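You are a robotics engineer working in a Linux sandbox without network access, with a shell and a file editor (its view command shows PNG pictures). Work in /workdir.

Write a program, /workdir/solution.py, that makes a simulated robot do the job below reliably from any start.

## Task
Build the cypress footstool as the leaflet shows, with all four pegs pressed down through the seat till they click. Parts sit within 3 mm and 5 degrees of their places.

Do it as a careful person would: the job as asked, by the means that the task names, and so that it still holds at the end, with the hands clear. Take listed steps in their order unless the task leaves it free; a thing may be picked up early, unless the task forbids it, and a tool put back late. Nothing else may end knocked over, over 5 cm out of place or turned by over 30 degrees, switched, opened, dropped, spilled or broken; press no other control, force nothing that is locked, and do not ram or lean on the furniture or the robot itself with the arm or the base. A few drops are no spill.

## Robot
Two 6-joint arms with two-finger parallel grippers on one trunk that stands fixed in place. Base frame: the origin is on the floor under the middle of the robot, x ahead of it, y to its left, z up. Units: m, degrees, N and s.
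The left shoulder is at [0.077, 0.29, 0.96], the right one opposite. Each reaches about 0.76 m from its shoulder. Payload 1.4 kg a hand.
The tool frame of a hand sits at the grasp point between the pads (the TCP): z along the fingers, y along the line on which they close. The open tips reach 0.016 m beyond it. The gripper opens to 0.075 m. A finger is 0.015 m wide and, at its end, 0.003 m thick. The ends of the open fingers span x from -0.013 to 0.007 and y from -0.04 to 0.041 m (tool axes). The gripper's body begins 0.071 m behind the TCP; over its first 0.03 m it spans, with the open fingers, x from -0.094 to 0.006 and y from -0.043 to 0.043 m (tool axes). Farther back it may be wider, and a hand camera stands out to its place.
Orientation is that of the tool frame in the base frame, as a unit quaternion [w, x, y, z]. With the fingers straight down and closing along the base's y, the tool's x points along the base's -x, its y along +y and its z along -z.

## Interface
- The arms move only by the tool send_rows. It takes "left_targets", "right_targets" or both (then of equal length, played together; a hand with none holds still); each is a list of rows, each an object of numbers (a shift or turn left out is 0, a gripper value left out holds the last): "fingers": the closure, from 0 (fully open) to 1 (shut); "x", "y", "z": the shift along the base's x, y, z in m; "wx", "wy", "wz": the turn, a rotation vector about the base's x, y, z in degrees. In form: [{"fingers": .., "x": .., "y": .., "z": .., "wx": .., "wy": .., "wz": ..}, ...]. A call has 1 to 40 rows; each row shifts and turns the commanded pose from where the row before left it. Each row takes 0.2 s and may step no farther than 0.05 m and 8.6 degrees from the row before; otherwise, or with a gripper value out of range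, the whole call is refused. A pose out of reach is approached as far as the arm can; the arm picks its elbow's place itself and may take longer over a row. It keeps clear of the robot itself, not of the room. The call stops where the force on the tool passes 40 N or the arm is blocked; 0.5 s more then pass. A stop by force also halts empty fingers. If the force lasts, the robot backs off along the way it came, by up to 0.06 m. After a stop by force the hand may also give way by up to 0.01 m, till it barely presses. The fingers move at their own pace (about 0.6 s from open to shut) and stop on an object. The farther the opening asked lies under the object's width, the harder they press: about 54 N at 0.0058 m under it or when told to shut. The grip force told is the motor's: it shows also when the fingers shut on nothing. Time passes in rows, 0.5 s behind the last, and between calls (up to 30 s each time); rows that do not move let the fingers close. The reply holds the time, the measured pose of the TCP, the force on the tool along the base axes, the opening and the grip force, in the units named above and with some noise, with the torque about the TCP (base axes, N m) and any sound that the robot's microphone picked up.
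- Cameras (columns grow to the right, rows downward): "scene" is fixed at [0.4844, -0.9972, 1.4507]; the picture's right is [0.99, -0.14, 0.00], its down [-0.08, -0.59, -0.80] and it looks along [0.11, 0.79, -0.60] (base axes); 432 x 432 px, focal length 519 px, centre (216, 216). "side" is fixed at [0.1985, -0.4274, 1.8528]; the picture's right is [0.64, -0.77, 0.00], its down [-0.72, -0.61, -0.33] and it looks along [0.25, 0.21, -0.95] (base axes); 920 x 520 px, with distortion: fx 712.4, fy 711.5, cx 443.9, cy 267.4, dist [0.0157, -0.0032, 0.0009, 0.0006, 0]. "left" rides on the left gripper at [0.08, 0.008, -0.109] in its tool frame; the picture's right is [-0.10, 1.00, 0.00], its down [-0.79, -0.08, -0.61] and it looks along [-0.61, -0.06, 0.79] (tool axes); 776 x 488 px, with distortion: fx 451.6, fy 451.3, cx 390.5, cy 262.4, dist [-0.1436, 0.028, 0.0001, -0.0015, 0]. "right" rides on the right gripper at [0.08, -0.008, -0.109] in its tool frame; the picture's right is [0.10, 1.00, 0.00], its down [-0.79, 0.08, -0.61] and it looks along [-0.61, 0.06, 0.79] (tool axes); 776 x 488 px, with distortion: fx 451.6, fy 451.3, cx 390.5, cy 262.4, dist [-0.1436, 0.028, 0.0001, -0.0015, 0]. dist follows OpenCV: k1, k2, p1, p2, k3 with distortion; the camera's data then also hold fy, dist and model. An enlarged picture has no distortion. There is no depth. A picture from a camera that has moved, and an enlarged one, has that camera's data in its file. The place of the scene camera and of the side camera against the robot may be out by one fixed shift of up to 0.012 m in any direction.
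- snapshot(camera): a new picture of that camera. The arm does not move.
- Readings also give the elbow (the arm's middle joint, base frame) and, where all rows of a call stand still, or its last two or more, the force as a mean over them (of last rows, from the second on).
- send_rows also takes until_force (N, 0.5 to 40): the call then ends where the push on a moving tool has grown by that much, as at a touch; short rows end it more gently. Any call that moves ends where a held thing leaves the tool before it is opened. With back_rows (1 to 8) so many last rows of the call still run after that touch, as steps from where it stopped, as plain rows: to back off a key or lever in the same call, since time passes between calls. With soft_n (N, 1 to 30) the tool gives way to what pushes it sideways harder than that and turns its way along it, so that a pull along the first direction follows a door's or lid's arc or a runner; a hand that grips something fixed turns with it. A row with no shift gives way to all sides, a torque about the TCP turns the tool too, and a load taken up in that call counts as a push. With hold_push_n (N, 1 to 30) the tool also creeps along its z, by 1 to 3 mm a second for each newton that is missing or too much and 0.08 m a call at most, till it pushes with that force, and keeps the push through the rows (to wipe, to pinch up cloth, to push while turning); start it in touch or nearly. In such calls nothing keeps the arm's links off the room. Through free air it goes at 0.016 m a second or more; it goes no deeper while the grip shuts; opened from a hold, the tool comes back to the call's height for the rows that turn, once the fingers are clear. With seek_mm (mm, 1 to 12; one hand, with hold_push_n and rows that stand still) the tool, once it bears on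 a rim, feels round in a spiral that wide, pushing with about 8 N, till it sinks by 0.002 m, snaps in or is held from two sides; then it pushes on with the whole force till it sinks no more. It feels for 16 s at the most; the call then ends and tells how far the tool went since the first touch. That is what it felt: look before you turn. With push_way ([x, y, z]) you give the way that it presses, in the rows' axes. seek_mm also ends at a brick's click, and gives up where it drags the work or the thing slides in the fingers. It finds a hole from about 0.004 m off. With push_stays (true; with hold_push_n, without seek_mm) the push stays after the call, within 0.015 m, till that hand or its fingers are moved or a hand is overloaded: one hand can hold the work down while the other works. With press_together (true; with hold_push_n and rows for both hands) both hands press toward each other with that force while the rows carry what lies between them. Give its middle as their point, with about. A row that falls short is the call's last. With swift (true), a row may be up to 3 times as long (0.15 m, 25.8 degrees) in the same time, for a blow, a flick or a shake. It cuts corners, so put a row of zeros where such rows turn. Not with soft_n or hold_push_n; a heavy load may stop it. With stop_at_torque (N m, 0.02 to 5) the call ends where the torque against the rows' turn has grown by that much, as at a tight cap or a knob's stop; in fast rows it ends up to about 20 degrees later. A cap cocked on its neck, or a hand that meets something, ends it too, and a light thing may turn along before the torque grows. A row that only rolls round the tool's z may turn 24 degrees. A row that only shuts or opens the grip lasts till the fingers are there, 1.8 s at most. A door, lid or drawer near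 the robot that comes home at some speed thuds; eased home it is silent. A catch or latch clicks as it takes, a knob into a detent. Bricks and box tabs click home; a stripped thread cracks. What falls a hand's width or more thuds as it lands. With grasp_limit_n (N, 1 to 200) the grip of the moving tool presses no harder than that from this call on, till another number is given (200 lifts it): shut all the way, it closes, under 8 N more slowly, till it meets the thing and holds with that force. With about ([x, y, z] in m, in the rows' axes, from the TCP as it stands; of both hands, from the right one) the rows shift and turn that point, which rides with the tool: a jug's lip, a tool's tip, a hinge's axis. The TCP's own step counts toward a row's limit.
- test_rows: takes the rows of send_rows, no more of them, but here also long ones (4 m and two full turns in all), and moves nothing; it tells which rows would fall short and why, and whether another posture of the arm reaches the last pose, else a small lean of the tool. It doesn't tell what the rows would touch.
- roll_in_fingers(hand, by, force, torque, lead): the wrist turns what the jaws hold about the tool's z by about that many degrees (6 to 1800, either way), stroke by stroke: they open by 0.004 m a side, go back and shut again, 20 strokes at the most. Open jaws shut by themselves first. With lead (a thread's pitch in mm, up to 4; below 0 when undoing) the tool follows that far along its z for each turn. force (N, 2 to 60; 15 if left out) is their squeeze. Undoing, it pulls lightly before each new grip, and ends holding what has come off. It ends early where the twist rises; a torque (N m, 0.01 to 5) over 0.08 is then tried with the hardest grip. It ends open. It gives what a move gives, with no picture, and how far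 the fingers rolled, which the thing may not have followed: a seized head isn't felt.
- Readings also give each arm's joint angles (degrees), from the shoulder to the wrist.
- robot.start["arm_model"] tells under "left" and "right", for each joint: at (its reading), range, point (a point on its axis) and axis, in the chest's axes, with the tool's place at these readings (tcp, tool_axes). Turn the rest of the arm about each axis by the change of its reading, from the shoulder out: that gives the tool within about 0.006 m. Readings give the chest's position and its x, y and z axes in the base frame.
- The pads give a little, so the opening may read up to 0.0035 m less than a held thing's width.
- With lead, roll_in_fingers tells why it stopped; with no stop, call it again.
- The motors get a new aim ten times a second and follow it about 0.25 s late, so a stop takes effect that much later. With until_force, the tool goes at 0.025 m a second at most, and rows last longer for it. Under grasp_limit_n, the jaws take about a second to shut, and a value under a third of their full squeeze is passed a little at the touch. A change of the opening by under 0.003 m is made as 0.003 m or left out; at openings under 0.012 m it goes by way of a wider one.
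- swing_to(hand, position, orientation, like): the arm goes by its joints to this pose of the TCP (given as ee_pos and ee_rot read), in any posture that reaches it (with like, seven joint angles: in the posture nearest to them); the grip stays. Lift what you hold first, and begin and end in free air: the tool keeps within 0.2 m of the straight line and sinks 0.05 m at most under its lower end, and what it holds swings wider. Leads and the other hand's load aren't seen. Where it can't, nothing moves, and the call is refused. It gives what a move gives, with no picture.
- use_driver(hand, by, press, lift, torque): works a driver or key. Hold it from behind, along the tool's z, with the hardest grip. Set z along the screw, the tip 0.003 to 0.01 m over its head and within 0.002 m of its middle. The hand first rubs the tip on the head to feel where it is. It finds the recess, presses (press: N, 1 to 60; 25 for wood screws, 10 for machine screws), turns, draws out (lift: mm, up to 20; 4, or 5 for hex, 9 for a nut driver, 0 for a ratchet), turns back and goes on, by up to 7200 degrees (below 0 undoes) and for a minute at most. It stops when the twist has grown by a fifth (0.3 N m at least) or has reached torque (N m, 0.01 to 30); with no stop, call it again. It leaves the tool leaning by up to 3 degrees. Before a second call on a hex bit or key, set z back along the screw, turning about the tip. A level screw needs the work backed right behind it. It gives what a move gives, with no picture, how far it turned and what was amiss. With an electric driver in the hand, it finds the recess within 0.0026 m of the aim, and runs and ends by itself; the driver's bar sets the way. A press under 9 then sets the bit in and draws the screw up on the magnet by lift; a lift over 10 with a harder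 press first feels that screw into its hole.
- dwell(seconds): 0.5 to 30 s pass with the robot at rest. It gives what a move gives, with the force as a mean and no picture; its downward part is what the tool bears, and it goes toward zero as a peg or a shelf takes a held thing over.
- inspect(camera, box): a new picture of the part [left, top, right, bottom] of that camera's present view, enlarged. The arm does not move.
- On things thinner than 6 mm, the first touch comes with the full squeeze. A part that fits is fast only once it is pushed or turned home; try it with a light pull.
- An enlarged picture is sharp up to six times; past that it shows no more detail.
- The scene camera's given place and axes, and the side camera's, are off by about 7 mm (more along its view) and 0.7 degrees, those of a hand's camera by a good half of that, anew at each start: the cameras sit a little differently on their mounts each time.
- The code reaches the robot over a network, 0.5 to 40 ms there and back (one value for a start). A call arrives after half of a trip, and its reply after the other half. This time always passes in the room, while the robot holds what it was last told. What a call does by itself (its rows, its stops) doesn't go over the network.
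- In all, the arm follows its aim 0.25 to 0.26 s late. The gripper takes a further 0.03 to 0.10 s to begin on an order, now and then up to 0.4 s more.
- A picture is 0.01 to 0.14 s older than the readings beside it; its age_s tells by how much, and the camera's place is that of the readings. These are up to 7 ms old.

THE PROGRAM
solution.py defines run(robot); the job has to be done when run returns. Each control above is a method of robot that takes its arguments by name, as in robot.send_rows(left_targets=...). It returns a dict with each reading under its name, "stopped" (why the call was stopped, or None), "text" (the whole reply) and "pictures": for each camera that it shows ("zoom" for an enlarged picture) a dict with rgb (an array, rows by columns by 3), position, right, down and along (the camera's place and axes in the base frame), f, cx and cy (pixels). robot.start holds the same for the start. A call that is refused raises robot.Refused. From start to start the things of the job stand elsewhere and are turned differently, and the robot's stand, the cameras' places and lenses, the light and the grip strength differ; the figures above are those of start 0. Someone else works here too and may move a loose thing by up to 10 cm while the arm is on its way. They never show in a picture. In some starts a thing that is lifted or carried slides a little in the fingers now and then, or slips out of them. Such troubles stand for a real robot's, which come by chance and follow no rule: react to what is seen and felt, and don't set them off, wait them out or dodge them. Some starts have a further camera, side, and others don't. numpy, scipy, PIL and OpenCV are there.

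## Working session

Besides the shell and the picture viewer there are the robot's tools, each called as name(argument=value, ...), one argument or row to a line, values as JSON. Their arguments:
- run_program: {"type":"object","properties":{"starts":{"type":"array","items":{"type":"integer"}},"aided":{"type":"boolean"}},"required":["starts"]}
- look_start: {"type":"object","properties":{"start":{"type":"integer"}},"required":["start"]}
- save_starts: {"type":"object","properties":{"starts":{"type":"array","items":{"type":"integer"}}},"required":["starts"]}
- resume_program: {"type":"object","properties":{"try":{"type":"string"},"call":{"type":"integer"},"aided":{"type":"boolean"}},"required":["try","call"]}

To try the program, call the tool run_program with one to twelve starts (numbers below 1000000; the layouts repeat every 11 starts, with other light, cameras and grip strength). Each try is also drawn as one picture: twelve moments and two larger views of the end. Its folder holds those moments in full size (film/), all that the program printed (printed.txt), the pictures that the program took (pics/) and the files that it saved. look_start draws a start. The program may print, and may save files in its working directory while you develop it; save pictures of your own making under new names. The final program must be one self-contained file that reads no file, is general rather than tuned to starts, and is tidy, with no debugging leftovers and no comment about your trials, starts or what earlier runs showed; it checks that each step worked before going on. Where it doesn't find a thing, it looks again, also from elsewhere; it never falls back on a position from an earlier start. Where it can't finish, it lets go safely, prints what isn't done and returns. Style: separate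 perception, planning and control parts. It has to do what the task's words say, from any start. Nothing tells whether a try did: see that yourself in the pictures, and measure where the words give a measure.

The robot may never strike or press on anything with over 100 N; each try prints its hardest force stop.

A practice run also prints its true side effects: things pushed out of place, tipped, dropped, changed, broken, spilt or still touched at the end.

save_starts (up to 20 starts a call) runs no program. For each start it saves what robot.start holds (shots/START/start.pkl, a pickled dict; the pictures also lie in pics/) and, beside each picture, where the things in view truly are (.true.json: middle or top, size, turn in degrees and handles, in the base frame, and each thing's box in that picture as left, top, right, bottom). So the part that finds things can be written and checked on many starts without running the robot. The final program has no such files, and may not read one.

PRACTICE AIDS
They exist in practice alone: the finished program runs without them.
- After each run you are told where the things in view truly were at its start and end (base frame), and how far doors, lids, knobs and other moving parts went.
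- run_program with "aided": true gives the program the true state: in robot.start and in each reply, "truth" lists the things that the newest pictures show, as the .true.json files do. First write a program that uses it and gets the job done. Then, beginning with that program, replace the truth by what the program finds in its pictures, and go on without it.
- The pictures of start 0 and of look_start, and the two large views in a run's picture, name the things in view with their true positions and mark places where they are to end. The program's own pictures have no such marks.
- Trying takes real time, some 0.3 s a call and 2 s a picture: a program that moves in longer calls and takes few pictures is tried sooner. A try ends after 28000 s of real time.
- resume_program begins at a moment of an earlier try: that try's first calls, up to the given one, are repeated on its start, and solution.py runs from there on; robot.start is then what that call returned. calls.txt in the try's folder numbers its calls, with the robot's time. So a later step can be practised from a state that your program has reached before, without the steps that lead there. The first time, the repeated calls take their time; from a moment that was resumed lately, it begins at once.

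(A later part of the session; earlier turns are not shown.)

```bash
cd /workdir && cat src/g2_moves.py
```

```text
# ======================================================================================
# Planning, second part: where to build, and which hand takes what where.
# A layout maps bodies to poses; a site is the pose of the finished stool.
# ======================================================================================

STOOL_ROOM = Shape([(STOOL.low, STOOL.high)])
PEG_STARTED = 0.011  # how deep a peg is put into its hole before it is let go
PEG_POSES = np.array([upright(0, 0, PEG_LONG / 2 - PEG_STARTED, yaw) @ pose(turn(X, flip)) for yaw in range(0, 360, 15) for flip in (0, 180)])
LEG_FIT, PART_FIT = (0.0014, 0.8), (0.0025, 2.0)  # m and degrees by which the second leg and other boards may be off
LIFT = 0.022
RISE = {LEG: LIFT, RAIL: 0.082, SEAT: 0.03, PEG: 0.028}  # how far over its place a part is brought: clear even if it slides in the fingers
LEAST_CLEARANCE, EASY_CLEARANCE = 0.001, 0.012
SKEWS = np.array([pose(turn(X, degrees)) for degrees in (0, 22, -22)])  # the pads square a lying peg that is taken askew
ASKEW = 0.5  # the cost of that
HAND_OVER = 1.2  # the cost of putting a thing down and taking it again
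JIGGLE = 0.012  # more than the rail lets a leg slide along its groove


@dataclass
class Step:
    """A part that still has to go into the stool, with the places (in the stool's frame) that would do."""

    body: Body
    places: list

    def goals(self, site):
        """Pairs of a place's number and a pose of the part there."""
        ways = PEG_POSES if self.body.shape is PEG else [np.eye(4), HALF_TURN]
        return [(k, site @ place @ way) for k, place in enumerate(self.places) for way in ways]


@dataclass
class Move:
    """One arm takes a body to a goal: into the stool if place is given, else to a spot on the table."""

    arm: Arm
    body: Body
    grip: Grip
    goal: np.ndarray
    cost: float
    place: np.ndarray = None

    def tools(self):
        return [self.grip.hover(self.body.pose), self.grip.hover(self.goal), self.goal @ self.grip.tool]


@dataclass
class Drag:
    """One arm hooks its shut fingers into a slot of the seat and draws it over the table."""

    arm: Arm
    body: Body
    hook: np.ndarray  # the tool in the seat's frame
    pull: np.ndarray  # in the seat's frame
    goal: np.ndarray
    cost: float

    def tools(self):
        return [self.body.pose @ self.hook, self.goal @ self.hook]


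@dataclass
class Shove:
    """One arm grips the stool by its seat and slides it through some poses."""

    arm: Arm
    body: Body
    grip: Grip
    goals: list

    def tools(self):
        return [self.grip.hover(self.body.pose), self.goals[-1] @ self.grip.tool]


@dataclass
class Press:
    """One arm pushes a peg home with its shut fingers."""

    arm: Arm
    body: Body
    rotation: np.ndarray
    tip: np.ndarray  # the point of the tool that bears on the peg


class NoPlan(Exception):
    pass


def standing(layout, *without):
    return [(body.shape, where) for body, where in layout.items() if body not in without]


def without_pegs(layout):
    return {body: where for body, where in layout.items() if body.shape is not PEG}


def stretches(poses):
    """How far out each arm, the left and the right, has to reach to some poses."""
    return np.array([np.hypot(poses[..., 0, 3] - SWING_AXIS[0], poses[..., 1, 3] - side * SWING_AXIS[1]) for side in SIDES.values()])


def crowding(clearance):
    return np.inf if clearance < LEAST_CLEARANCE else 0.5 * max(0.0, 1 - clearance / EASY_CLEARANCE)


@cache
def grip_tables(shape):
    grips = GRIPS[shape]
    return (np.array([grip.tool for grip in grips]), np.array([grip.hover(np.eye(4)) for grip in grips]),
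            np.array([grip.cost for grip in grips]))


def grip_reach(arm, shape, poses, rise):
    """For each pose of a part and each grip, the cost of reaching it there, over it and lifted."""
    tools, hovers, _ = grip_tables(shape)
    poses = np.asarray(poses)
    costs = np.full((len(poses), len(tools)), np.inf)
    at, grip = np.nonzero(poses[:, 2, :3] @ tools[:, :3, 2].T < -0.6)
    worst = np.zeros(len(at))
    for frames, lift in ((tools, rise), (hovers, 0.0), (tools, 0.0)):
        reached = poses[at] @ frames[grip]
        reached[:, 2, 3] += lift
        worst = np.maximum(worst, reach_costs(arm, reached))
        at, grip, worst = (column[np.isfinite(worst)] for column in (at, grip, worst))
    costs[at, grip] = worst
    return costs


def grip_crowding(arm, grip, where, obstacles):
    return crowding(arm_clearance(arm, [where @ grip.tool, grip.hover(where)], grip.opening, obstacles))


def cheapest(costs, extra, tries=60):
    """The index and sum for which costs plus a slowly computed extra is least; (None, infinity) if there is none."""
    best, least = None, np.inf
    for flat in np.argsort(costs, axis=None)[:tries]:
        index = np.unravel_index(flat, costs.shape)
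        if costs[index] >= least:
            break
        total = costs[index] + extra(*index)
        if total < least:
            best, least = index, total
    return best, least


def footprints(shape, poses):
    """Points over the outline of a part, on the table, for each of its poses."""
    poses, shares = np.asarray(poses), np.linspace(0, 1, 12)[:, None]
    loops = shape.corners[[[0, 1, 3, 2, 0], [0, 1, 5, 4, 0], [0, 2, 6, 4, 0]]]
    outlines = np.array([np.vstack([a + shares * (b - a) for a, b in zip(loop, loop[1:])]) for loop in loops])
    points = spread_over(poses, outlines[np.abs(poses[:, 2, :3]).argmax(1)])
    points[..., 2] = TABLE + 0.004
    return points


def floor_gaps(shape, poses, obstacles):
    """How far a part at each pose stands from the nearest of the obstacles."""
    poses = np.asarray(poses)
    gaps = clearances(footprints(shape, poses), obstacles).min(1)
    for other, where in obstacles:
        local = np.einsum("nij,ni->nj", poses[:, :3, :3], np.r_[carry(where, other.middle)[:2], TABLE] - poses[:, :3, 3])
        gaps[((local > shape.low - 0.01) & (local < shape.high + 0.01)).all(1)] = 0
    return gaps


class Planner:
    def __init__(self, arms, table):
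        self.arms, self.table = arms, table
        self.spots = {}

    def _edge_costs(self, x, height):
        """What it costs to hold a peg this high and this near to the table's edge, where it would be lost if it slipped."""
        return 2.5 * self.table.brink(x, height)

    def _site_costs(self, sites):
        """The cost of holes that lie near the table's edge, or too far out for a hand to press from straight above."""
        holes = sites[:, None] @ HOLE_PLACES
        far = np.interp(stretches(holes).min(0), (0.48, 0.535, 0.635), (0.0, 0.66, 6.0))
        return (far + self._edge_costs(holes[..., 0, 3], STOOL.high[2])).sum(1)

    def choose_site(self, layout, parts):
        """The site that needs the fewest and easiest moves, and the legs in the order in which to place them."""
        legs, rail, seat, pegs = parts
        grid = itertools.product(np.arange(0.3, 0.58, 0.02), np.arange(-0.4, 0.41, 0.025), range(0, 180, 15))
        sites = [upright(x, y, TABLE, yaw) for x, y, yaw in grid]
        sites += [layout[leg] @ place for leg in legs if layout[leg][2, 2] > 0.9999 for place in LEG_PLACES]
        sites = np.array(sites)
        fixtures = [(body.shape, where) for body, where in layout.items() if body.shape not in GRIPS]
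        sites = sites[self.table.holds(footprints(STOOL, sites), 0.005) & (floor_gaps(STOOL, sites, fixtures) > 0.015)]
        outcomes = []
        for tried, (site, order) in enumerate(self._rank(layout, parts, sites)):
            if len(outcomes) >= 5 - tried // 12 and outcomes:
                break
            steps = [Step(leg, [place]) for leg, place in order] + [Step(rail, [RAIL_PLACE]), Step(seat, [SEAT_PLACE])]
            steps = [step for step in steps if not is_at(layout[step.body], site @ step.places[0], *LEG_FIT)]
            try:
                moves = list(self.plan(layout, site, steps + [Step(peg, HOLE_PLACES) for peg in pegs]))
                for hole in site @ np.array(HOLE_PLACES):
                    self.plan_press({}, None, hole)
            except NoPlan:
                continue
            outcomes.append((sum(move.cost for move in moves) + self._site_costs(site[None])[0], site, order))
        if not outcomes:
            raise NoPlan("there is no place to build that the arms can serve")
        return min(outcomes, key=lambda outcome: outcome[0])[1:]

    def _rank(self, layout, parts, sites):
        """Promising sites, with the legs' places, by a rough cost that looks at reach alone; first some that differ from each other."""
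        legs, rail, seat, pegs = parts
        holes = np.stack([[grip_reach(arm, PEG, (sites[:, None] @ hole @ PEG_POSES[::2]).reshape(-1, 4, 4), RISE[PEG])
                           .reshape(len(sites), -1).min(1) for arm in self.arms] for hole in HOLE_PLACES])
        served = np.isfinite(holes.min(1)).all(0)
        sites, holes = sites[served], holes[..., served]
        if len(sites) == 0:
            return []
        takes = [[self._taking(arm, layout, peg, slanted=True).min() for arm in self.arms] for peg in pegs]
        takes = np.minimum(takes, HAND_OVER + 0.2)
        costs = self._site_costs(sites)
        costs += np.min([sum((holes[k] + take[:, None]).min(0) for k, take in zip(order, takes))
                        for order in itertools.permutations(range(4), len(pegs))], 0)

        drag = next(self._drags(layout, seat), None)
        drawn = {**without_pegs(layout), seat: drag.goal} if drag else layout

        def rough(body, place):
            takes = np.array([self._taking(arm, drawn if body is seat else layout, body) for arm in self.arms])
            puts = np.array([np.minimum(*[grip_reach(arm, body.shape, sites @ place @ way, RISE[body.shape])
                                          for way in (np.eye(4), HALF_TURN)]) for arm in self.arms])
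            puts = puts + grip_tables(body.shape)[2]
            detour = min(takes.min(), 1.0) + HAND_OVER * (2 if body is seat else 1)
            cost = np.minimum((puts + takes[:, None]).min((0, 2)), puts.min((0, 2)) + detour) + 1
            return np.where([is_at(layout[body], site @ place, *LEG_FIT) for site in sites] if body in legs else False, 0, cost)

        by_leg = np.array([[rough(leg, place) for place in LEG_PLACES] for leg in legs])
        pairings = np.array([by_leg[0, 0] + by_leg[1, 1], by_leg[0, 1] + by_leg[1, 0]])
        costs += pairings.min(0) + rough(rail, RAIL_PLACE) + rough(seat, SEAT_PLACE)
        for body in [rail, seat, *pegs]:
            costs += HAND_OVER * (floor_gaps(STOOL, sites, [(body.shape, layout[body])]) < 0.015)
        distinct, others = [], []
        for k in np.argsort(costs)[:min(np.isfinite(costs).sum(), 400)]:
            alike = any(norm((sites[k] - sites[other])[:2, 3]) <= 0.035 and abs(wrap(yaw_of(sites[k]) - yaw_of(sites[other]), 180)) <= 20
                        for other in distinct)
            (others if alike else distinct).append(k)
        ranked = []
        for k in distinct[:12] + others[:20] + distinct[12:30] + others[20:50]:
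            order = zip(legs, LEG_PLACES[::-1] if pairings[:, k].argmin() else LEG_PLACES)
            ranked.append((sites[k], sorted(order, key=lambda pair: norm((layout[pair[0]] - sites[k] @ pair[1])[:2, 3]))))
        return ranked

    def plan(self, layout, site, steps):
        """Yields the moves that finish the stool: the steps in their order, each after those that make room."""
        layout, steps = dict(layout), list(steps)
        while steps:
            yield from self._making_room(layout, site, steps)
            choices = [(step, self._direct(layout, site, step)) for step in (steps if steps[0].body.shape is PEG else steps[:1])]
            for step, move in sorted(choices, key=lambda pair: pair[1].cost if pair[1] else np.inf):
                moves, trial = [], dict(layout)
                for _ in range(3):
                    cost = move.cost if move else np.inf
                    if cost < 1.4 + HAND_OVER or not (detour := self._detour(trial, site, step, [], cost)):
                        break
                    moves += self._done(trial, detour)
                    move = self._direct(trial, site, step)
                if move:
                    break
            else:
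                raise NoPlan(f"no hand can bring the {NAMES[step.body.shape]} to its place")
            yield from self._done(layout, moves + [move])
            if step.body.shape is PEG:
                del layout[step.body]
            steps = [Step(other.body, [place for place in other.places if place is not move.place]) for other in steps if other is not step]

    def handiest_turn(self, layout, peg):
        """A peg on end is the same from all sides: its pose, turned so that a hand takes it most easily."""
        options = [layout[peg] @ pose(turn(Z, yaw)) for yaw in range(0, 360, 20)]
        return min(options, key=lambda where: min(self._taking(arm, {**layout, peg: where}, peg).min() for arm in self.arms))

    def way_back(self, layout, arm):
        """Where a hand can put down what it holds: where it took it from, or the nearest spot on the table that is still free."""
        shape, origin, others = arm.load.shape, arm.origin, standing(layout, arm.load)
        if not on_table(shape, origin):
            return origin
        steps = np.linspace(-0.12, 0.12, 13)
        changes = sorted(itertools.product(steps, steps, range(-60, 61, 20)), key=lambda change: norm(np.multiply(change, [1, 1, 0.002])))
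        spots = np.array([pose(turn(Z, yaw) @ origin[:3, :3], origin[:3, 3] + [x, y, 0]) for x, y, yaw in changes])
        tools = spots @ inverse(arm.in_hand)
        free = self.table.holds(footprints(shape, spots), 0.005) & (floor_gaps(shape, spots, others) > 0.003)
        free &= np.isfinite(reach_costs(arm, tools) + reach_costs(arm, raised(tools, LIFT)))
        return next((spot for spot, tool in zip(spots[free], raised(tools[free], LIFT / 2))
                     if arm_clearance(arm, [tool], arm.grip.opening, others) > LEAST_CLEARANCE), origin)

    def uncover(self, layout, stool, steps):
        """A slide of the stool, along its legs and then across them, to where the pegs under it can be put in: all, or else one."""
        where, pegs, partial = layout[stool], [step.body for step in steps], None
        cores = spread_over(np.array([layout[peg] for peg in pegs]), np.linspace(-0.38, 0.38, 5)[:, None] * Z * PEG_LONG)
        others = standing(layout, stool, *pegs)
        slides = itertools.product(np.linspace(-0.3, 0.3, 13), np.linspace(-0.16, 0.16, 17))
        for x, y in sorted(slides, key=lambda slide: math.hypot(2 * slide[0], slide[1]))[1:]:
            swept = np.array([where @ shift(x * max(share - 1, 0), y * min(share, 1)) for share in np.linspace(0.1, 2, 20)])
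            goal, moved = swept[-1], {**layout, stool: swept[-1]}
            brushed = clearances(cores, [(STOOL, passed) for passed in swept]).min() < PEG_THICK / 4
< truncated lines 302-306 >
...)
                    for move in self.plan(moved, goal, steps):
                        if move.place is not None:
                            self.plan_press(without_pegs(moved), None, goal @ move.place)
                            partial = partial or shove
                    return shove
        if partial is None:
            raise NoPlan("a peg lies where no hand can take it")
        return partial

    def jiggle(self, layout, stool):
        """A slide of the seat to and fro along its grooves, so that a peg finds the hole of a leg that has stayed behind."""
        return self._shove(layout, stool, [layout[stool] @ shift(y=side * JIGGLE) for side in (1, -1)])

    def _shove(self, layout, stool, goals):
        costs = np.array([self._taking(arm, layout, stool) + grip_reach(arm, STOOL, goals, LIFT).max(0) for arm in self.arms])
        best, _ = cheapest(costs + grip_tables(STOOL)[2],
                           lambda arm, grip: grip_crowding(self.arms[arm], GRIPS[STOOL][grip], goals[-1], standing(layout, stool)))
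        if best is None:
            raise NoPlan("no hand can slide the stool")
        return Shove(self.arms[best[0]], stool, GRIPS[STOOL][best[1]], goals)

    def plan_press(self, layout, peg, hole):
        """The way to press a peg home that is the most upright and loads the wrist the least."""
        options = []
        for arm, facing, lean in itertools.product(self.arms, range(0, 360, 15), (0, 6, 12, 18, 24, 30, 36, 42, -8)):
            rotation, tip = pointing(facing, lean), np.array([0.0045 * np.clip(lean / 10, -1, 1), 0, FINGER_REACH])
            tools = np.array([pose(rotation, carry(hole, Z * height) - rotation @ tip) for height in (0.0, PEG_LONG)])
            cost = reach_costs(arm, tools).max() + abs(lean) / 40
            if np.isfinite(cost):
                joints = arm.solve(tools[0])
                cost += norm(joint_give(arm.hand, joints, tip, -4 * Z)[3:]) + np.abs(joints - arm.joints).sum() / 900
            options.append((cost, tools, Press(arm, peg, rotation, tip)))
        obstacles = standing(layout, peg)
        best, _ = cheapest(np.array([option[0] for option in options]),
                           lambda k: crowding(arm_clearance(options[k][2].arm, raised(options[k][1], 0.016), 0.0, obstacles)))
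        if best is None:
            raise NoPlan("no hand can press a peg home")
        return options[best[0]][2]

    @staticmethod
    def _done(layout, moves):
        for move in moves:
            yield move
            layout[move.body] = move.goal

    @staticmethod
    def _built(site, steps):
        """The parts that these steps will have added to the stool."""
        return [(step.body.shape, site @ step.places[0]) for step in steps if step.body.shape is not PEG]

    def _making_room(self, layout, site, steps):
        """Yields the moves that draw the seat near and clear the site, from the top down, as far as there are free spots by now."""
        for k, step in enumerate(steps):
            yield from self._done(layout, self._draw_near(layout, site, step.body, self._built(site, steps[:k])))
        staying = {body: where for body, where in layout.items() if all(body is not step.body for step in steps)}
        for k, step in sorted(enumerate(steps), key=lambda entry: -max(layout[entry[1].body][2, 3], TABLE + 0.07)):
            later, built = {**staying, step.body: layout[step.body]}, self._built(site, steps[:k])
            if self._in_the_way(later, step.body, built):
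                moves = self._detour(layout, site, step, built, np.inf)
                if not moves and self._in_the_way(later, step.body, built[:1]):
                    raise NoPlan(f"the {NAMES[step.body.shape]} cannot be moved out of the way")
                yield from self._done(layout, moves)

    def _in_the_way(self, layout, body, built):
        """Whether a body lies where some parts are to be built, or could not be taken once they are."""
        if not built:
            return False
        if floor_gaps(body.shape, [layout[body]], shadows(built))[0] < 0.008:
            return True
        return not self._can_take(layout, body, built) and self._can_take(layout, body)

    def _can_take(self, layout, body, more=()):
        return any(np.isfinite(self._taking(arm, layout, body, more)).any() for arm in self.arms)

    def _taking(self, arm, layout, body, more=(), slanted=False):
        """For each grip, the cost of taking a body from where it is."""
        return self._taking_askew(arm, layout, body, more, slanted).min(0)

    @staticmethod
    def _taking_askew(arm, layout, body, more=(), slanted=False):
        """The same for each skew of the hand that will do for this body."""
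        grips, where = GRIPS[body.shape], layout[body]
        skews = SKEWS if body.shape is PEG and not on_end(where) else SKEWS[:1]
        costs = grip_reach(arm, body.shape, where @ skews, LIFT)
        costs[1:] += [ASKEW if grip.opening - grip.width > 0.019 else np.inf for grip in grips]
        obstacles = standing(layout, body) + list(more)
        if body.shape is PEG and where[2, 3] > TABLE + PEG_THICK:
            where = raised(where, 0.008)
        for way, k in np.argwhere(np.isfinite(costs)):
            useful = (abs(grips[k].tool[2, 2]) > 0.6 or not slanted) and (way == 0 or costs[way, k] < costs[0, k])
            costs[way, k] += grip_crowding(arm, grips[k], where @ skews[way], obstacles) if useful else np.inf
        return costs

    def _move(self, arm, layout, body, grip_number, *outcome):
        skew = SKEWS[self._taking_askew(arm, layout, body)[:, grip_number].argmin()]
        grip = GRIPS[body.shape][grip_number]
        return Move(arm, body, replace(grip, tool=skew @ grip.tool), *outcome)

    @staticmethod
    def _putting(arm, site, step, obstacles):
        """For each grip, the cost of putting a part into the stool."""
        shape, goals = step.body.shape, [goal for _, goal in step.goals(site)]
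        return [cheapest(costs, lambda goal: grip_crowding(arm, grip, goals[goal], obstacles), 12)[1]
                for grip, costs in zip(GRIPS[shape], grip_reach(arm, shape, goals, RISE[shape]).T)]

    def _direct(self, layout, site, step):
        """The best move that takes a part straight into the stool, if there is one. Holes that are hard for the other hand go first."""
        body, grips = step.body, GRIPS[step.body.shape]
        numbers, goals = zip(*step.goals(site))
        obstacles = standing(layout, body)
        puts = np.array([grip_reach(arm, body.shape, goals, RISE[body.shape]) for arm in self.arms])
        takes = np.array([self._taking(arm, layout, body) if np.isfinite(put).any() else put[0] for arm, put in zip(self.arms, puts)])
        about_turns = [metres < 0.05 and degrees > 170 for metres, degrees in (distance(layout[body], goal) for goal in goals)]
        costs = puts + takes[:, None] + grip_tables(body.shape)[2] + 1 + np.c_[about_turns]
        urgency = 6 * (body.shape is PEG) * (stretches(np.array(goals))[::-1] - 0.45).clip(0)
        best, cost = cheapest(costs - urgency[..., None],
                              lambda arm, goal, grip: grip_crowding(self.arms[arm], grips[grip], goals[goal], obstacles))
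        if best is None:
            return None
        arm, goal, grip = best
        return self._move(self.arms[arm], layout, body, grip, goals[goal], cost + urgency[arm, goal], step.places[numbers[goal]])

    def _spots(self, shape, fallen):
        """Poses on the table at which a part may be put down, and what each grip costs each arm there."""
        if (shape, fallen) not in self.spots:
            rests = [turn(Y, 90)] if shape is PEG else [np.eye(3)]
            if fallen:
                rests += [rotation for rest in FALLEN[shape] for rotation in (rest[:3, :3], rest[:3, :3].T)]
            rests = [shift(*-(rest @ shape.middle) * [1, 1, 0]) @ levelled(shape, pose(rest)) for rest in rests]
            grid = itertools.product(np.arange(0.28, 0.62, 0.025), np.arange(-0.45, 0.46, 0.03 + 0.015 * fallen), range(0, 360, 20))
            spots = (np.array([upright(x, y, 0, yaw) for x, y, yaw in grid])[:, None] @ np.array(rests)).reshape(-1, 4, 4)
            spots = spots[self.table.holds(footprints(shape, spots), 0.03 if shape is PEG else 0.01)]
            self.spots[shape, fallen] = spots, np.array([grip_reach(arm, shape, spots, LIFT) for arm in self.arms])
        return self.spots[shape, fallen]

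    def _detour(self, layout, site, step, built, limit):
        """Moves that leave a part where a hand can take it straight into the stool, once these parts are built."""
        body = step.body
        moves = self._draw_near(layout, site, body, built) or self._hand_over(layout, site, step, built, limit)
        if moves or body.shape is PEG or np.isfinite(limit):
            return moves
        moves = self._hand_over(without_pegs(layout), site, step, built, limit)
        return moves and self._after_clearing(layout, site, moves[0], [(body.shape, moves[0].goal)], 0.016)

    def _after_clearing(self, layout, site, move, needed, gap):
        """A move, after those that take away what lies within a gap of the room it needs; nothing unless all that is pegs."""
        moves, cleared = [], dict(layout)
        blocking = [body for body in layout if body is not move.body and floor_gaps(body.shape, [layout[body]], needed)[0] < gap]
        if any(body.shape is not PEG for body in blocking):
            return []
        for peg in blocking:
            moves += self._done(cleared, self._hand_over(cleared, site, Step(peg, HOLE_PLACES), [(STOOL_ROOM, site), *needed], np.inf))
        return moves + [move] if len(moves) == len(blocking) else []

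    def _hand_over(self, layout, site, step, built, limit):
        """The move, if one costs less than the limit, that puts a part down on a free spot from which it can go into the stool."""
        body, grips = step.body, GRIPS[step.body.shape]
        grip_costs = grip_tables(body.shape)[2]
        takes = np.array([self._taking(arm, layout, body) for arm in self.arms]) + grip_costs / 2
        others = standing(layout, body)
        puts = np.array([self._putting(arm, site, step, built or others) for arm in self.arms]) + grip_costs
        fallen = bool(body.shape is not PEG and layout[body][2, 2] < 0.9)
        spots, reach = self._spots(body.shape, fallen)
        usable = np.flatnonzero(np.isfinite(reach + takes[:, None]).any((0, 2)) & np.isfinite(reach + puts[:, None]).any((0, 2)) | fallen)
        gaps = floor_gaps(body.shape, spots[usable], others + built + [(STOOL_ROOM, site)])
        spots, reach, gaps = spots[usable[gaps > 0.015]], reach[:, usable[gaps > 0.015]], gaps[gaps > 0.015]
        if len(spots) == 0:
            return []
        for _ in range(2 * fallen):
            onward = (reach + puts[:, None]).min((0, 2)) + HAND_OVER
            puts = np.minimum(puts, (reach + onward[:, None]).min(1) + grip_costs / 2)
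        downs, ups = reach + takes[:, None], 2 * reach + puts[:, None]
        for options, obstacles in ((ups, others + built), (downs, others)):
            spot, grip = np.nonzero(np.isfinite(options).any(0))
            blocked = clearances(spread_over(spots[spot] @ grip_tables(body.shape)[0][grip], HAND_CORNERS), obstacles).min(1) < 0.012
            options[:, spot[blocked], grip[blocked]] = np.inf
        costs = downs.min((0, 2)) + ups.min((0, 2)) + 12 * np.maximum(0.045 - gaps, 0)
        costs += 0.5 * np.linalg.norm(spots[:, :2, 3] - layout[body][:2, 3], axis=1)
        costs += (body.shape is PEG) * self._edge_costs(spots[:, 0, 3] - PEG_LONG / 2, 0.06)
        chosen = {}

        def crowding_at(spot):
            extra = 0
            for options, obstacles, weight in ((ups, others + built, 2), (downs, others, 1)):
                chosen[spot], cost = cheapest(options[:, spot], lambda arm, k: weight * grip_crowding(self.arms[arm], grips[k], spots[spot], obstacles), 6)
                extra += cost - options[:, spot].min()
                if np.isinf(extra):
                    break
            return extra

        best, cost = cheapest(costs, crowding_at, 40)
        if best is None or cost + HAND_OVER + 1 >= limit:
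            return []
        arm, grip = chosen[best[0]]
        return [self._move(self.arms[arm], layout, body, grip, spots[best[0]], HAND_OVER + downs[arm, best[0], grip])]

    def _drags(self, layout, seat):
        """Yields, for a seat that no hand can grip, the drags that would change this if no pegs were in the way; the easiest first."""
        if seat.shape is not SEAT or self._can_take(layout, seat):
            return
        where, boards, drags = layout[seat], standing(without_pegs(layout), seat), []
        for arm, (hook, way), length in itertools.product(self.arms, seat_hooks(), (0.06, 0.09, 0.12, 0.15)):
            goal = where @ shift(*way * length)
            tools = np.array([where @ hook, goal @ hook])
            cost = reach_costs(arm, np.vstack([tools, raised(tools, 0.03)])).max() + 3 * length - hook[2, 2]
            drags += [Drag(arm, seat, hook, way * length, goal, cost)] * bool(np.isfinite(cost))
        for drag in sorted(drags, key=lambda drag: drag.cost):
            if (grip_reach(drag.arm, SEAT, [drag.goal], LIFT)[0] + grip_tables(SEAT)[2]).min() <= 0.75:
                if arm_clearance(drag.arm, drag.tools(), 0.0, boards) >= EASY_CLEARANCE:
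                    yield drag

    def _draw_near(self, layout, site, body, built):
        """Moves that drag a seat that is out of reach to where it can be gripped, after taking away the pegs in its way."""
        for drag in self._drags(layout, body):
            swept = [(SEAT, between(layout[body], drag.goal, share)) for share in (0.35, 0.7, 1.0)]
            if floor_gaps(SEAT, [drag.goal], shadows(built))[0] >= 0.02 and (moves := self._after_clearing(layout, site, drag, swept, 0.006)):
                return moves
        return []


@cache
def seat_hooks():
    """Poses of shut fingers in a slot of the seat, each with a way in which they can draw it."""
    hooks = []
    skin, room = hand_skin(0.0)
    slants = [(lean, 0) for lean in (0, 15, 30, 40)] + [(0, side * roll) for roll in (15, 30, 40) for side in (-1, 1)]
    for side, facing, (lean, roll) in itertools.product((-1, 1), range(0, 360, 30), slants):
        rotation = pointing(facing, lean, roll)
        tips = skin @ rotation.T
        tips = tips[tips[:, 2] < tips[:, 2].min() + 0.015]
        middle = (tips.min(0) + tips.max(0)) / 2
        for x, way in ((0.0, side * Y), (-0.02, -X), (0.02, X)):
            hook = pose(rotation, (x - middle[0], side * (SLOT_INNER + SLOT_OUTER) / 2 - middle[1], SEAT_THICK - 0.012 - tips[:, 2].min()))
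            if rotation[:, 2] @ way < 0.1 and (clearances(carry(hook, skin), [(SEAT, np.eye(4))]) >= room).all():
                hooks.append((hook, way))
    return hooks
```

```bash
cd /workdir && cat dev/t15.py && cat src/e_find.py && W=170 dev/log.sh 038_start209 | head -80
```

```text
"""Survey afresh at a look: python t15.py RUN:START call [views]"""
from off import *
d=rundir(sys.argv[1]); ims=[]
for c in sys.argv[2].split(','):
  for use in sys.argv[3:] or ['iclr']:
    job,views,focus,more,kw=load_look(d,int(c)); e=job.eyes
    views=[v for v in views if (v.camera.name[0] if v.camera.arm else v.camera.name[1]) in use]
    for b in [b for b in e.bodies if b.shape in (LEG,SEAT,RAIL) and b.floor==TABLE and (b.shape is not LEG or b.pose[2,2]<0.9)]: e.bodies.remove(b)
    t=time.time(); e.take_stock(views); t=time.time()-t; sup=e.track(views)
    print(c,use,'%.0fs'%t,[NAMES[m] for m in e.missing()])
    for b in e.bodies:
        if b.shape is not PEG: print('   ',NAMES[b.shape],fp(b.pose),f_(b.middle,1000),b.floor,b in sup and '%.2f'%sup[b].share)
    ims+=[cv2.resize(drawn(v,e.bodies),None,fx=700/v.rgb.shape[1],fy=700/v.rgb.shape[1]) for v in views[:1]]
mosaic(ims,2,'/workdir/view/m1.png',range(len(ims)))
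# ======================================================================================
# Perception, second part: searching whole pictures.
# ======================================================================================

SEARCH_LOW, SEARCH_HIGH = np.array([0.2, -0.66]), np.array([0.86, 0.66])


class LevelMap:
    """A view laid onto a level plane; rows run along x and columns along y."""

    def __init__(self, view, height, cell=0.002):
        self.cell = cell
        x, y = np.meshgrid(*[np.arange(low, high, cell) for low, high in zip(SEARCH_LOW, SEARCH_HIGH)], indexing="ij")
        self.pixels, depths = view.project(np.stack([x, y, np.full_like(x, height)], -1))
        self.shown = view.shows(self.pixels.reshape(-1, 2)).reshape(x.shape) & (depths > 0.02)
        self.blur = max(0.3, 0.4 * cell * view.f / np.median(depths[self.shown])) if self.shown.any() else 1.0

    def read(self, image):
        return sample(cv2.GaussianBlur(image, (0, 0), self.blur), self.pixels)

    def places(self, cells):
        return SEARCH_LOW + np.asarray(cells) * self.cell


def top_face_guesses(view, shape, rest, count):
    """Likely poses of a part that rests on the table in a given way, from the outline of its bright upper face."""
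    points, faces, across = carry(rest, shape.points), shape.normals @ rest[:3, :3].T, shape.across @ rest[:3, :3].T
    height = points[:, 2].max()
    edge, face = np.nonzero((faces[..., 2] > 0.99) & (points[:, 2:] > height - 0.001))
    points, inward = points[edge, :2], unit(across[edge, face, :2])
    level = LevelMap(view, TABLE + height, 0.003)
    brightness = np.log(level.read(view.grey) + 25)
    slope = cv2.Sobel(brightness, cv2.CV_32F, 0, 1) / 8 + 1j * cv2.Sobel(brightness, cv2.CV_32F, 1, 0) / 8
    slope *= level.shown / np.maximum(np.abs(slope), 0.07)
    slope = cv2.GaussianBlur(slope.real.copy(), (0, 0), 1.0) + 1j * cv2.GaussianBlur(slope.imag.copy(), (0, 0), 1.0)
    size = [fft.next_fast_len(count + int(shape.radius / level.cell)) for count in slope.shape]
    spectrum = fft.fft2(slope.astype(np.complex64), size)
    best, best_yaw = np.full(slope.shape, -1.0), np.zeros(slope.shape)
    for yaw in range(0, 180 if abs(rest[2, 2]) > 0.9 else 360, 3):
        matrix = turn(Z, yaw)[:2, :2]
        stencil = np.zeros(size, np.complex64)
        np.add.at(stencil, tuple(np.rint(points @ matrix.T / level.cell).astype(int).T), inward @ matrix.T @ [1, 1j] / len(points))
        score = fft.ifft2(spectrum * fft.fft2(stencil).conj()).real[:slope.shape[0], :slope.shape[1]]
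        best_yaw[score > best] = yaw
        best = np.maximum(best, score)
    peaks = np.argwhere((best == cv2.dilate(best, np.ones((9, 9)))) & (best > 0.12))
    peaks = sorted(peaks, key=lambda cell: -best[tuple(cell)])[:count]
    return [upright(*level.places(cell), TABLE, best_yaw[tuple(cell)]) @ rest for cell in peaks]


def peg_guesses(view, floor):
    """Poses of pegs, lying or on end, that would explain the red patches of about their size."""
    level = LevelMap(view, floor + PEG_THICK / 2, 0.0012)
    red = level.read(view.red)
    around = cv2.medianBlur(cv2.resize(red, None, fx=0.25, fy=0.25).clip(0, 255).astype(np.uint8), 21)
    excess = (red - cv2.resize(around, red.shape[::-1])) * level.shown
    count, labels, stats, _ = cv2.connectedComponentsWithStats((excess > 32).astype(np.uint8))
    guesses = []
    for label in range(1, count):
        left, top, wide, high, area = stats[label]
        if not 0.00015 < area * level.cell ** 2 < 0.003:
            continue
        window = np.s_[top:top + high, left:left + wide]
        patch = excess[window] * (labels[window] == label)
        strength = np.percentile(patch[patch > 0], 80)
        places = level.places(np.argwhere(patch > 0.55 * strength) + [top, left])
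        spreads, axes = np.linalg.eigh(np.cov(places.T))
        thick, long = np.sqrt(12 * spreads.clip(0))
        if strength > 48 and 0.006 < thick < 0.028 and 0.018 < long < 0.1:
            lying = lying_peg(*places.mean(0), heading(axes[:, 1]), floor)
            ray = view.pose[:3, 3] - lying[:3, 3]
            guesses += [lying] * int(long < 0.058) + [shift(*lying[:3, 3] + ray / ray[2] * (PEG_LONG - PEG_THICK) / 2)]
    return guesses


@dataclass
class Table:
    """The part of the table top that is known to be there."""

    low: np.ndarray
    high: np.ndarray

    def brink(self, x, height):
        """About how likely a thing that falls from this height is to scatter over the near edge."""
        return np.exp(-np.maximum(x - self.low[0], 0) / (0.017 + 0.3 * height))

    def holds(self, points, margin):
        return ((points[..., :2] > self.low + margin) & (points[..., :2] < self.high - margin)).all((-1, -2))


def rows_to_edge(tints, start, way, band):
    """How many rows of some maps lie between a start and the first at which a band of columns is unseen or has a long step in colour."""
    changes = np.hstack([np.linalg.norm(tint[6:, band] - tint[:-6, band], axis=2) for tint in tints])
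    seen = np.isfinite(changes).sum(1)
    is_edge = np.pad(((changes > 0.14).sum(1) > 0.55 * seen) | (seen < 60), 3, constant_values=True)
    return is_edge[min(start, len(is_edge) - 1)::way].argmax()


def find_table(views, bodies):
    """The table reaches as far as things stand on it, and on toward the robot and some way to the sides while no edge shows."""
    tints = []
    for view in views:
        for body in bodies:
            view.cover(body.corners, 0.006)
        level = LevelMap(view, TABLE)
        colours = np.log(level.read(view.rgb.astype(np.float32)) + 15)
        tints.append(np.where(level.shown[..., None], np.dstack([colours.mean(2), 2 * (colours[..., 0] - colours[..., 2])]), np.nan))
    corners = np.rint((np.vstack([body.corners for body in bodies])[:, :2] - SEARCH_LOW) / level.cell).astype(int).clip(0)
    (near, right), (far, left) = corners.min(0), corners.max(0)
    near -= max(rows_to_edge(tints, near + 1, -1, np.s_[right:left]) - 1, 0)
    tints = [tint.swapaxes(0, 1) for tint in tints]
    right, left = (start + way * np.clip(rows_to_edge(tints, start, way, np.s_[near + 5:near + 125]) - 15, 0, 60)
                   for start, way in ((right, -1), (left, 1)))
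    return Table(level.places((near, right)), level.places((far, left)))


def find_leaflet(views, table):
    """A body that fills the room of the white card at the back of the table; None if no card shows."""
    votes = []
    for view in views:
        level = LevelMap(view, TABLE, 0.005)
        red, _, blue = cv2.split(level.read(view.rgb.astype(np.float32)))
        places = level.places(np.moveaxis(np.indices(red.shape), 0, -1))
        bare = level.shown & table.holds(places[:, :, None], 0)
        if bare.sum() > 1000:
            white = (blue > 1.9 * np.median(blue[bare])) & (blue / (red + 1) > 1.35 * np.median(blue[bare] / (red[bare] + 1)))
            white = cv2.morphologyEx((white & level.shown).astype(np.uint8), cv2.MORPH_CLOSE, np.ones((11, 11)))
            votes.append(np.where(level.shown, 2.0 * white - 1, 0))
    card = (sum(votes) > 0) & (places[..., 0] > table.high[0] - 0.12) & (places[..., 1] < table.high[1])
    count, labels, stats, _ = cv2.connectedComponentsWithStats(cv2.morphologyEx(card.astype(np.uint8), cv2.MORPH_OPEN, np.ones((3, 9))))
    if count < 2 or stats[1:, cv2.CC_STAT_AREA].max() < 300:
        return None
    points = places[labels == 1 + stats[1:, cv2.CC_STAT_AREA].argmax()]
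    yaw = max(range(-30, 31, 2), key=lambda yaw: ((along := points @ turn(Z, yaw)[:2, 0]) < along.min() + 0.02).sum())
    local = points @ turn(Z, yaw)[:2, :2]
    front = local[:, 0].min() - 0.004
    sides = local[local[:, 0] < front + 0.04, 1]
    boxes = [[(front + 0.035 * k, sides.min() - 0.01, 0), (front + 0.25, sides.max() + 0.01, 0.06 * (k + 1))] for k in range(4)]
    return Body(Leaflet(boxes), upright(0, 0, TABLE, yaw))
== step at call 0 0s 03:26:40
withdraw left 
withdraw right 
survey 
park left   
   1 2s l n6 cmd[-74.0 162.4 -18.2] 28.4d got[-74.2 163.7 -20.4] F[0 -0 1] w74.9 g0    
park right   
   2 4s r n8 cmd[-0.4 95.1 -17.7] 44.1d got[-1.3 94.4 -17.0] F[1 -0 0] w74.9 g0    
 look 6 iclr 1.3s S 0.98/362 L 0.95/258 L 0.90/432 B 0.98/239 R 0.93/240 tool l[1.4 6.2 2.7] 2.2 s[16 13 14] r[-0.2 2.7 3.2] 3.1 s[16 15 15]
 look 6 iclr 1.3s S 0.98/362 L 0.95/258 L 0.90/432 B 0.98/239 R 0.93/240 P 0.95/70 P 0.90/61 P 0.95/40 P 1.00/25 tool
 look 6 iclr 0.9s  tool
= site [480.0 -375.0 740.0] y60.0 t0.0 built 0 leg[7.4 -2.5 0.0] y69.2 t0.0   
park left    
   7 37s l n7 cmd[0.8 -6.9 2.0] 38.6d got[1.4 -7.2 4.1] F[-0 -1 -0] w74.9 g0    
take right rail [509.3 -258.4 740.0] y151.4 t0.0  
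   8 39s r n11 cmd[212.3 146.6 -166.2] 65.1d got[212.8 147.1 -168.0] F[-1 -0 -0] w49.9 g0    
 look 10 rl 0.8s R 0.79/180 tool l[1.5 3.7 -1.4] 0.5 s[3 4 4] r[-0.8 2.3 0.7] 0.2 s[6 9 7]
   11 41s r n1 cmd[0.2 -3.1 -9.9] 0.7d got[0.8 -2.5 -8.7] F[0 0 1] w49.9 g0    
   12 44s r n4 cmd[16.3 -9.8 -43.8] 0.3d got[16.1 -10.8 -43.2] F[-1 -0 1] w49.9 g0 {uf: 20.0}   
 look 13 r 0.2s R 0.76/73 d[0.4 -0.2 -0.0] 0.1 tool r[-0.3 1.6 0.4] 0.1 s[3 3 3]
   14 44s r n1 cmd[0.8 -0.5 -5.9] 0.4d got[1.3 -0.2 -5.9] F[-0 0 0] w49.9 g0    
   15 48s r n1 cmd[0.0 0.0 0.0] 0.0d got[0.2 0.0 -0.6] F[1 -0 0] w17.9 g5 {'grasp_limit_n': 6}   
   16 49s r n1 cmd[0.0 0.0 0.0] 0.0d got[-0.1 0.3 0.0] F[-1 0 0] w17.4 g53 {'grasp_limit_n': 200}   
   17 50s r n2 cmd[0.2 0.0 24.8] 0.0d got[-1.4 -1.0 23.4] F[-1 0 -1] w17.4 g53    
put_down right  
SCEN rail/peg [438.9 -274.7 768.0] y-175.2 t0.0
   18 53s r n10 cmd[-72.7 -33.0 8.8] 33.5d got[-73.3 -33.1 9.3] F[1 0 -1] w17.4 g52    
   19 54s r n1 cmd[0.0 0.0 0.0] 0.0d got[0.3 0.2 -0.2] F[-1 0 -1] w50.2 g0    
   20 54s r n1 cmd[0.0 0.0 0.0] 0.0d got[0.2 0.0 0.1] F[0 0 -0] w50.2 g0    
!! TROUBLE at 20 the rail slipped out of the fingers < transfer put_down staged
== step at call 20 54s 03:29:58
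withdraw left 
withdraw right 
   21 57s r n11 cmd[1.9 0.1 158.9] 0.0d got[3.5 -0.8 157.6] F[0 1 -0] w50.2 g0    
survey 
park left   
   22 59s l n5 cmd[17.0 76.2 -0.6] 24.4d got[17.5 75.6 -0.2] F[-2 0 -1] w74.9 g0    
park right   
   23 60s r n6 cmd[-178.7 -21.0 32.5] 18.8d got[-179.7 -20.8 33.2] F[1 -0 -0] w74.9 g0    
 look 27 iclr 1.6s S 0.99/394 L 0.95/246 L 0.94/390 B 0.95/242 P 0.92/61 P 0.96/52 P 0.50/41 P 1.00/26 tool l[-1.4 -2.8 2.0] 0.2 s[3 3 3] r[0.7 0.7 -0.5] 0.4 s[3 3 4]
 look 27 iclr 1.7s S 0.99/394 L 0.95/245 L 0.93/390 B 0.96/242 P 0.92/61 P 0.95/52 R 0.44/245 P 0.95/19 P 0.98/27 tool
 look 27 iclr 1.7s S 0.99/394 L 0.95/245 L 0.93/390 B 0.96/242 P 0.92/61 P 0.95/52 R 0.44/244 P 0.95/19 P 0.97/27 tool
search 
park left    
   28 78s l n5 cmd[-17.0 -76.0 -2.3] 21.1d got[-17.7 -76.4 -2.9] F[0 1 1] w74.9 g0    
   29 80s r n6 cmd[147.5 19.5 -60.9] 32.3d got[147.4 20.6 -59.4] F[-2 -0 -0] w74.9 g0    
 look 30 r 0.3s p 0.00/39 tool r[3.5 -0.2 0.4] 0.5 s[3 4 4]
park left    
   31 84s l n4 cmd[1.0 0.0 1.7] 10.5d got[1.5 0.6 1.6] F[0 -1 -2] w74.9 g0    
   32 86s r n5 cmd[-89.7 -100.9 -2.4] 22.7d got[-88.3 -98.9 -3.7] F[1 0 -1] w74.9 g0    
 look 33 r 0.3s p 0.46/36 tool r[0.8 0.6 -0.5] 0.4 s[3 3 2]
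 look 33 r 0.7s p 0.46/36 R 0.26/212 tool
park left    
   34 91s l n3 cmd[-1.6 -0.9 -0.8] 7.3d got[-2.1 -1.7 -0.3] F[-1 1 -0] w74.9 g0    
   35 93s r n7 cmd[0.3 157.7 1.9] 38.3d got[0.1 156.0 2.6] F[-0 -1 -1] w74.9 g0    
 look 36 r 0.3s p 0.50/37 tool r[1.0 0.0 -0.7] 0.6 s[3 2 2]
 look 36 r 0.8s p 0.50/37 R 0.23/165 tool
park right    
   37 101s r n10 cmd[-60.4 -77.1 59.5] 58.0d got[-60.5 -76.9 59.2] F[-0 1 1] w74.9 g0    
   38 104s l n13 cmd[62.7 -296.5 -56.2] 74.9d got[62.0 -297.0 -55.9] F[-1 -0 0] w74.9 g0    
 look 39 l 0.3s p 0.46/34 tool l[8.2 4.3 2.9] 0.5 s[5 4 5]
park right    
   40 109s r n4 cmd[1.3 -1.6 0.5] 16.1d got[0.6 -1.5 0.9] F[0 1 -0] w74.9 g0    
   41 111s l n7 cmd[-5.4 217.3 -6.7] 22.6d got[-4.9 217.7 -5.6] F[2 -1 0] w74.9 g0    
 look 42 l 0.3s  tool l[1.0 -1.5 1.0] 0.4 s[4 3 3]
park right    
   43 116s r n3 cmd[0.5 -0.2 -0.6] 7.5d got[1.1 -0.8 -0.3] F[-0 1 0] w74.9 g0    
   44 118s l n7 cmd[2.9 160.0 -1.1] 37.7d got[3.1 162.5 -1.1] F[-1 -0 0] w74.9 g0    
 look 45 l 0.2s  tool l[1.5 -1.8 1.0] 0.5 s[3 2 2]
park left    
   46 125s l n14 cmd[-61.3 -81.1 59.9] 91.4d got[-61.3 -82.2 58.1] F[-1 -1 -1] w74.9 g0    
   47 128s r n12 cmd[240.0 -68.6 -59.2] 74.2d got[238.2 -68.5 -59.4] F[-2 0 -0] w74.9 g0    
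 look 48 r 0.3s  tool r[-0.5 0.1 0.0] 0.3 s[3 4 5]
park left    
   49 133s l n3 cmd[0.3 -0.3 2.9] 9.2d got[0.3 -1.0 4.4] F[0 1 -0] w74.9 g0    
   50 134s r n5 cmd[2.4 140.5 0.2] 19.1d got[2.7 141.0 -0.4] F[-1 -0 -1] w74.9 g0    
 look 51 r 0.2s  tool r[-0.4 1.5 -0.1] 0.6 s[2 3 3]
park right    
   52 140s r n9 cmd[-240.0 -72.7 119.9] 30.0d got[-236.3 -73.4 120.8] F[0 0 0] w74.9 g0    
   53 143s l n15 cmd[257.5 -213.7 -60.7] 35.0d got[257.9 -214.2 -60.5] F[-2 1 1] w74.9 g0    
```

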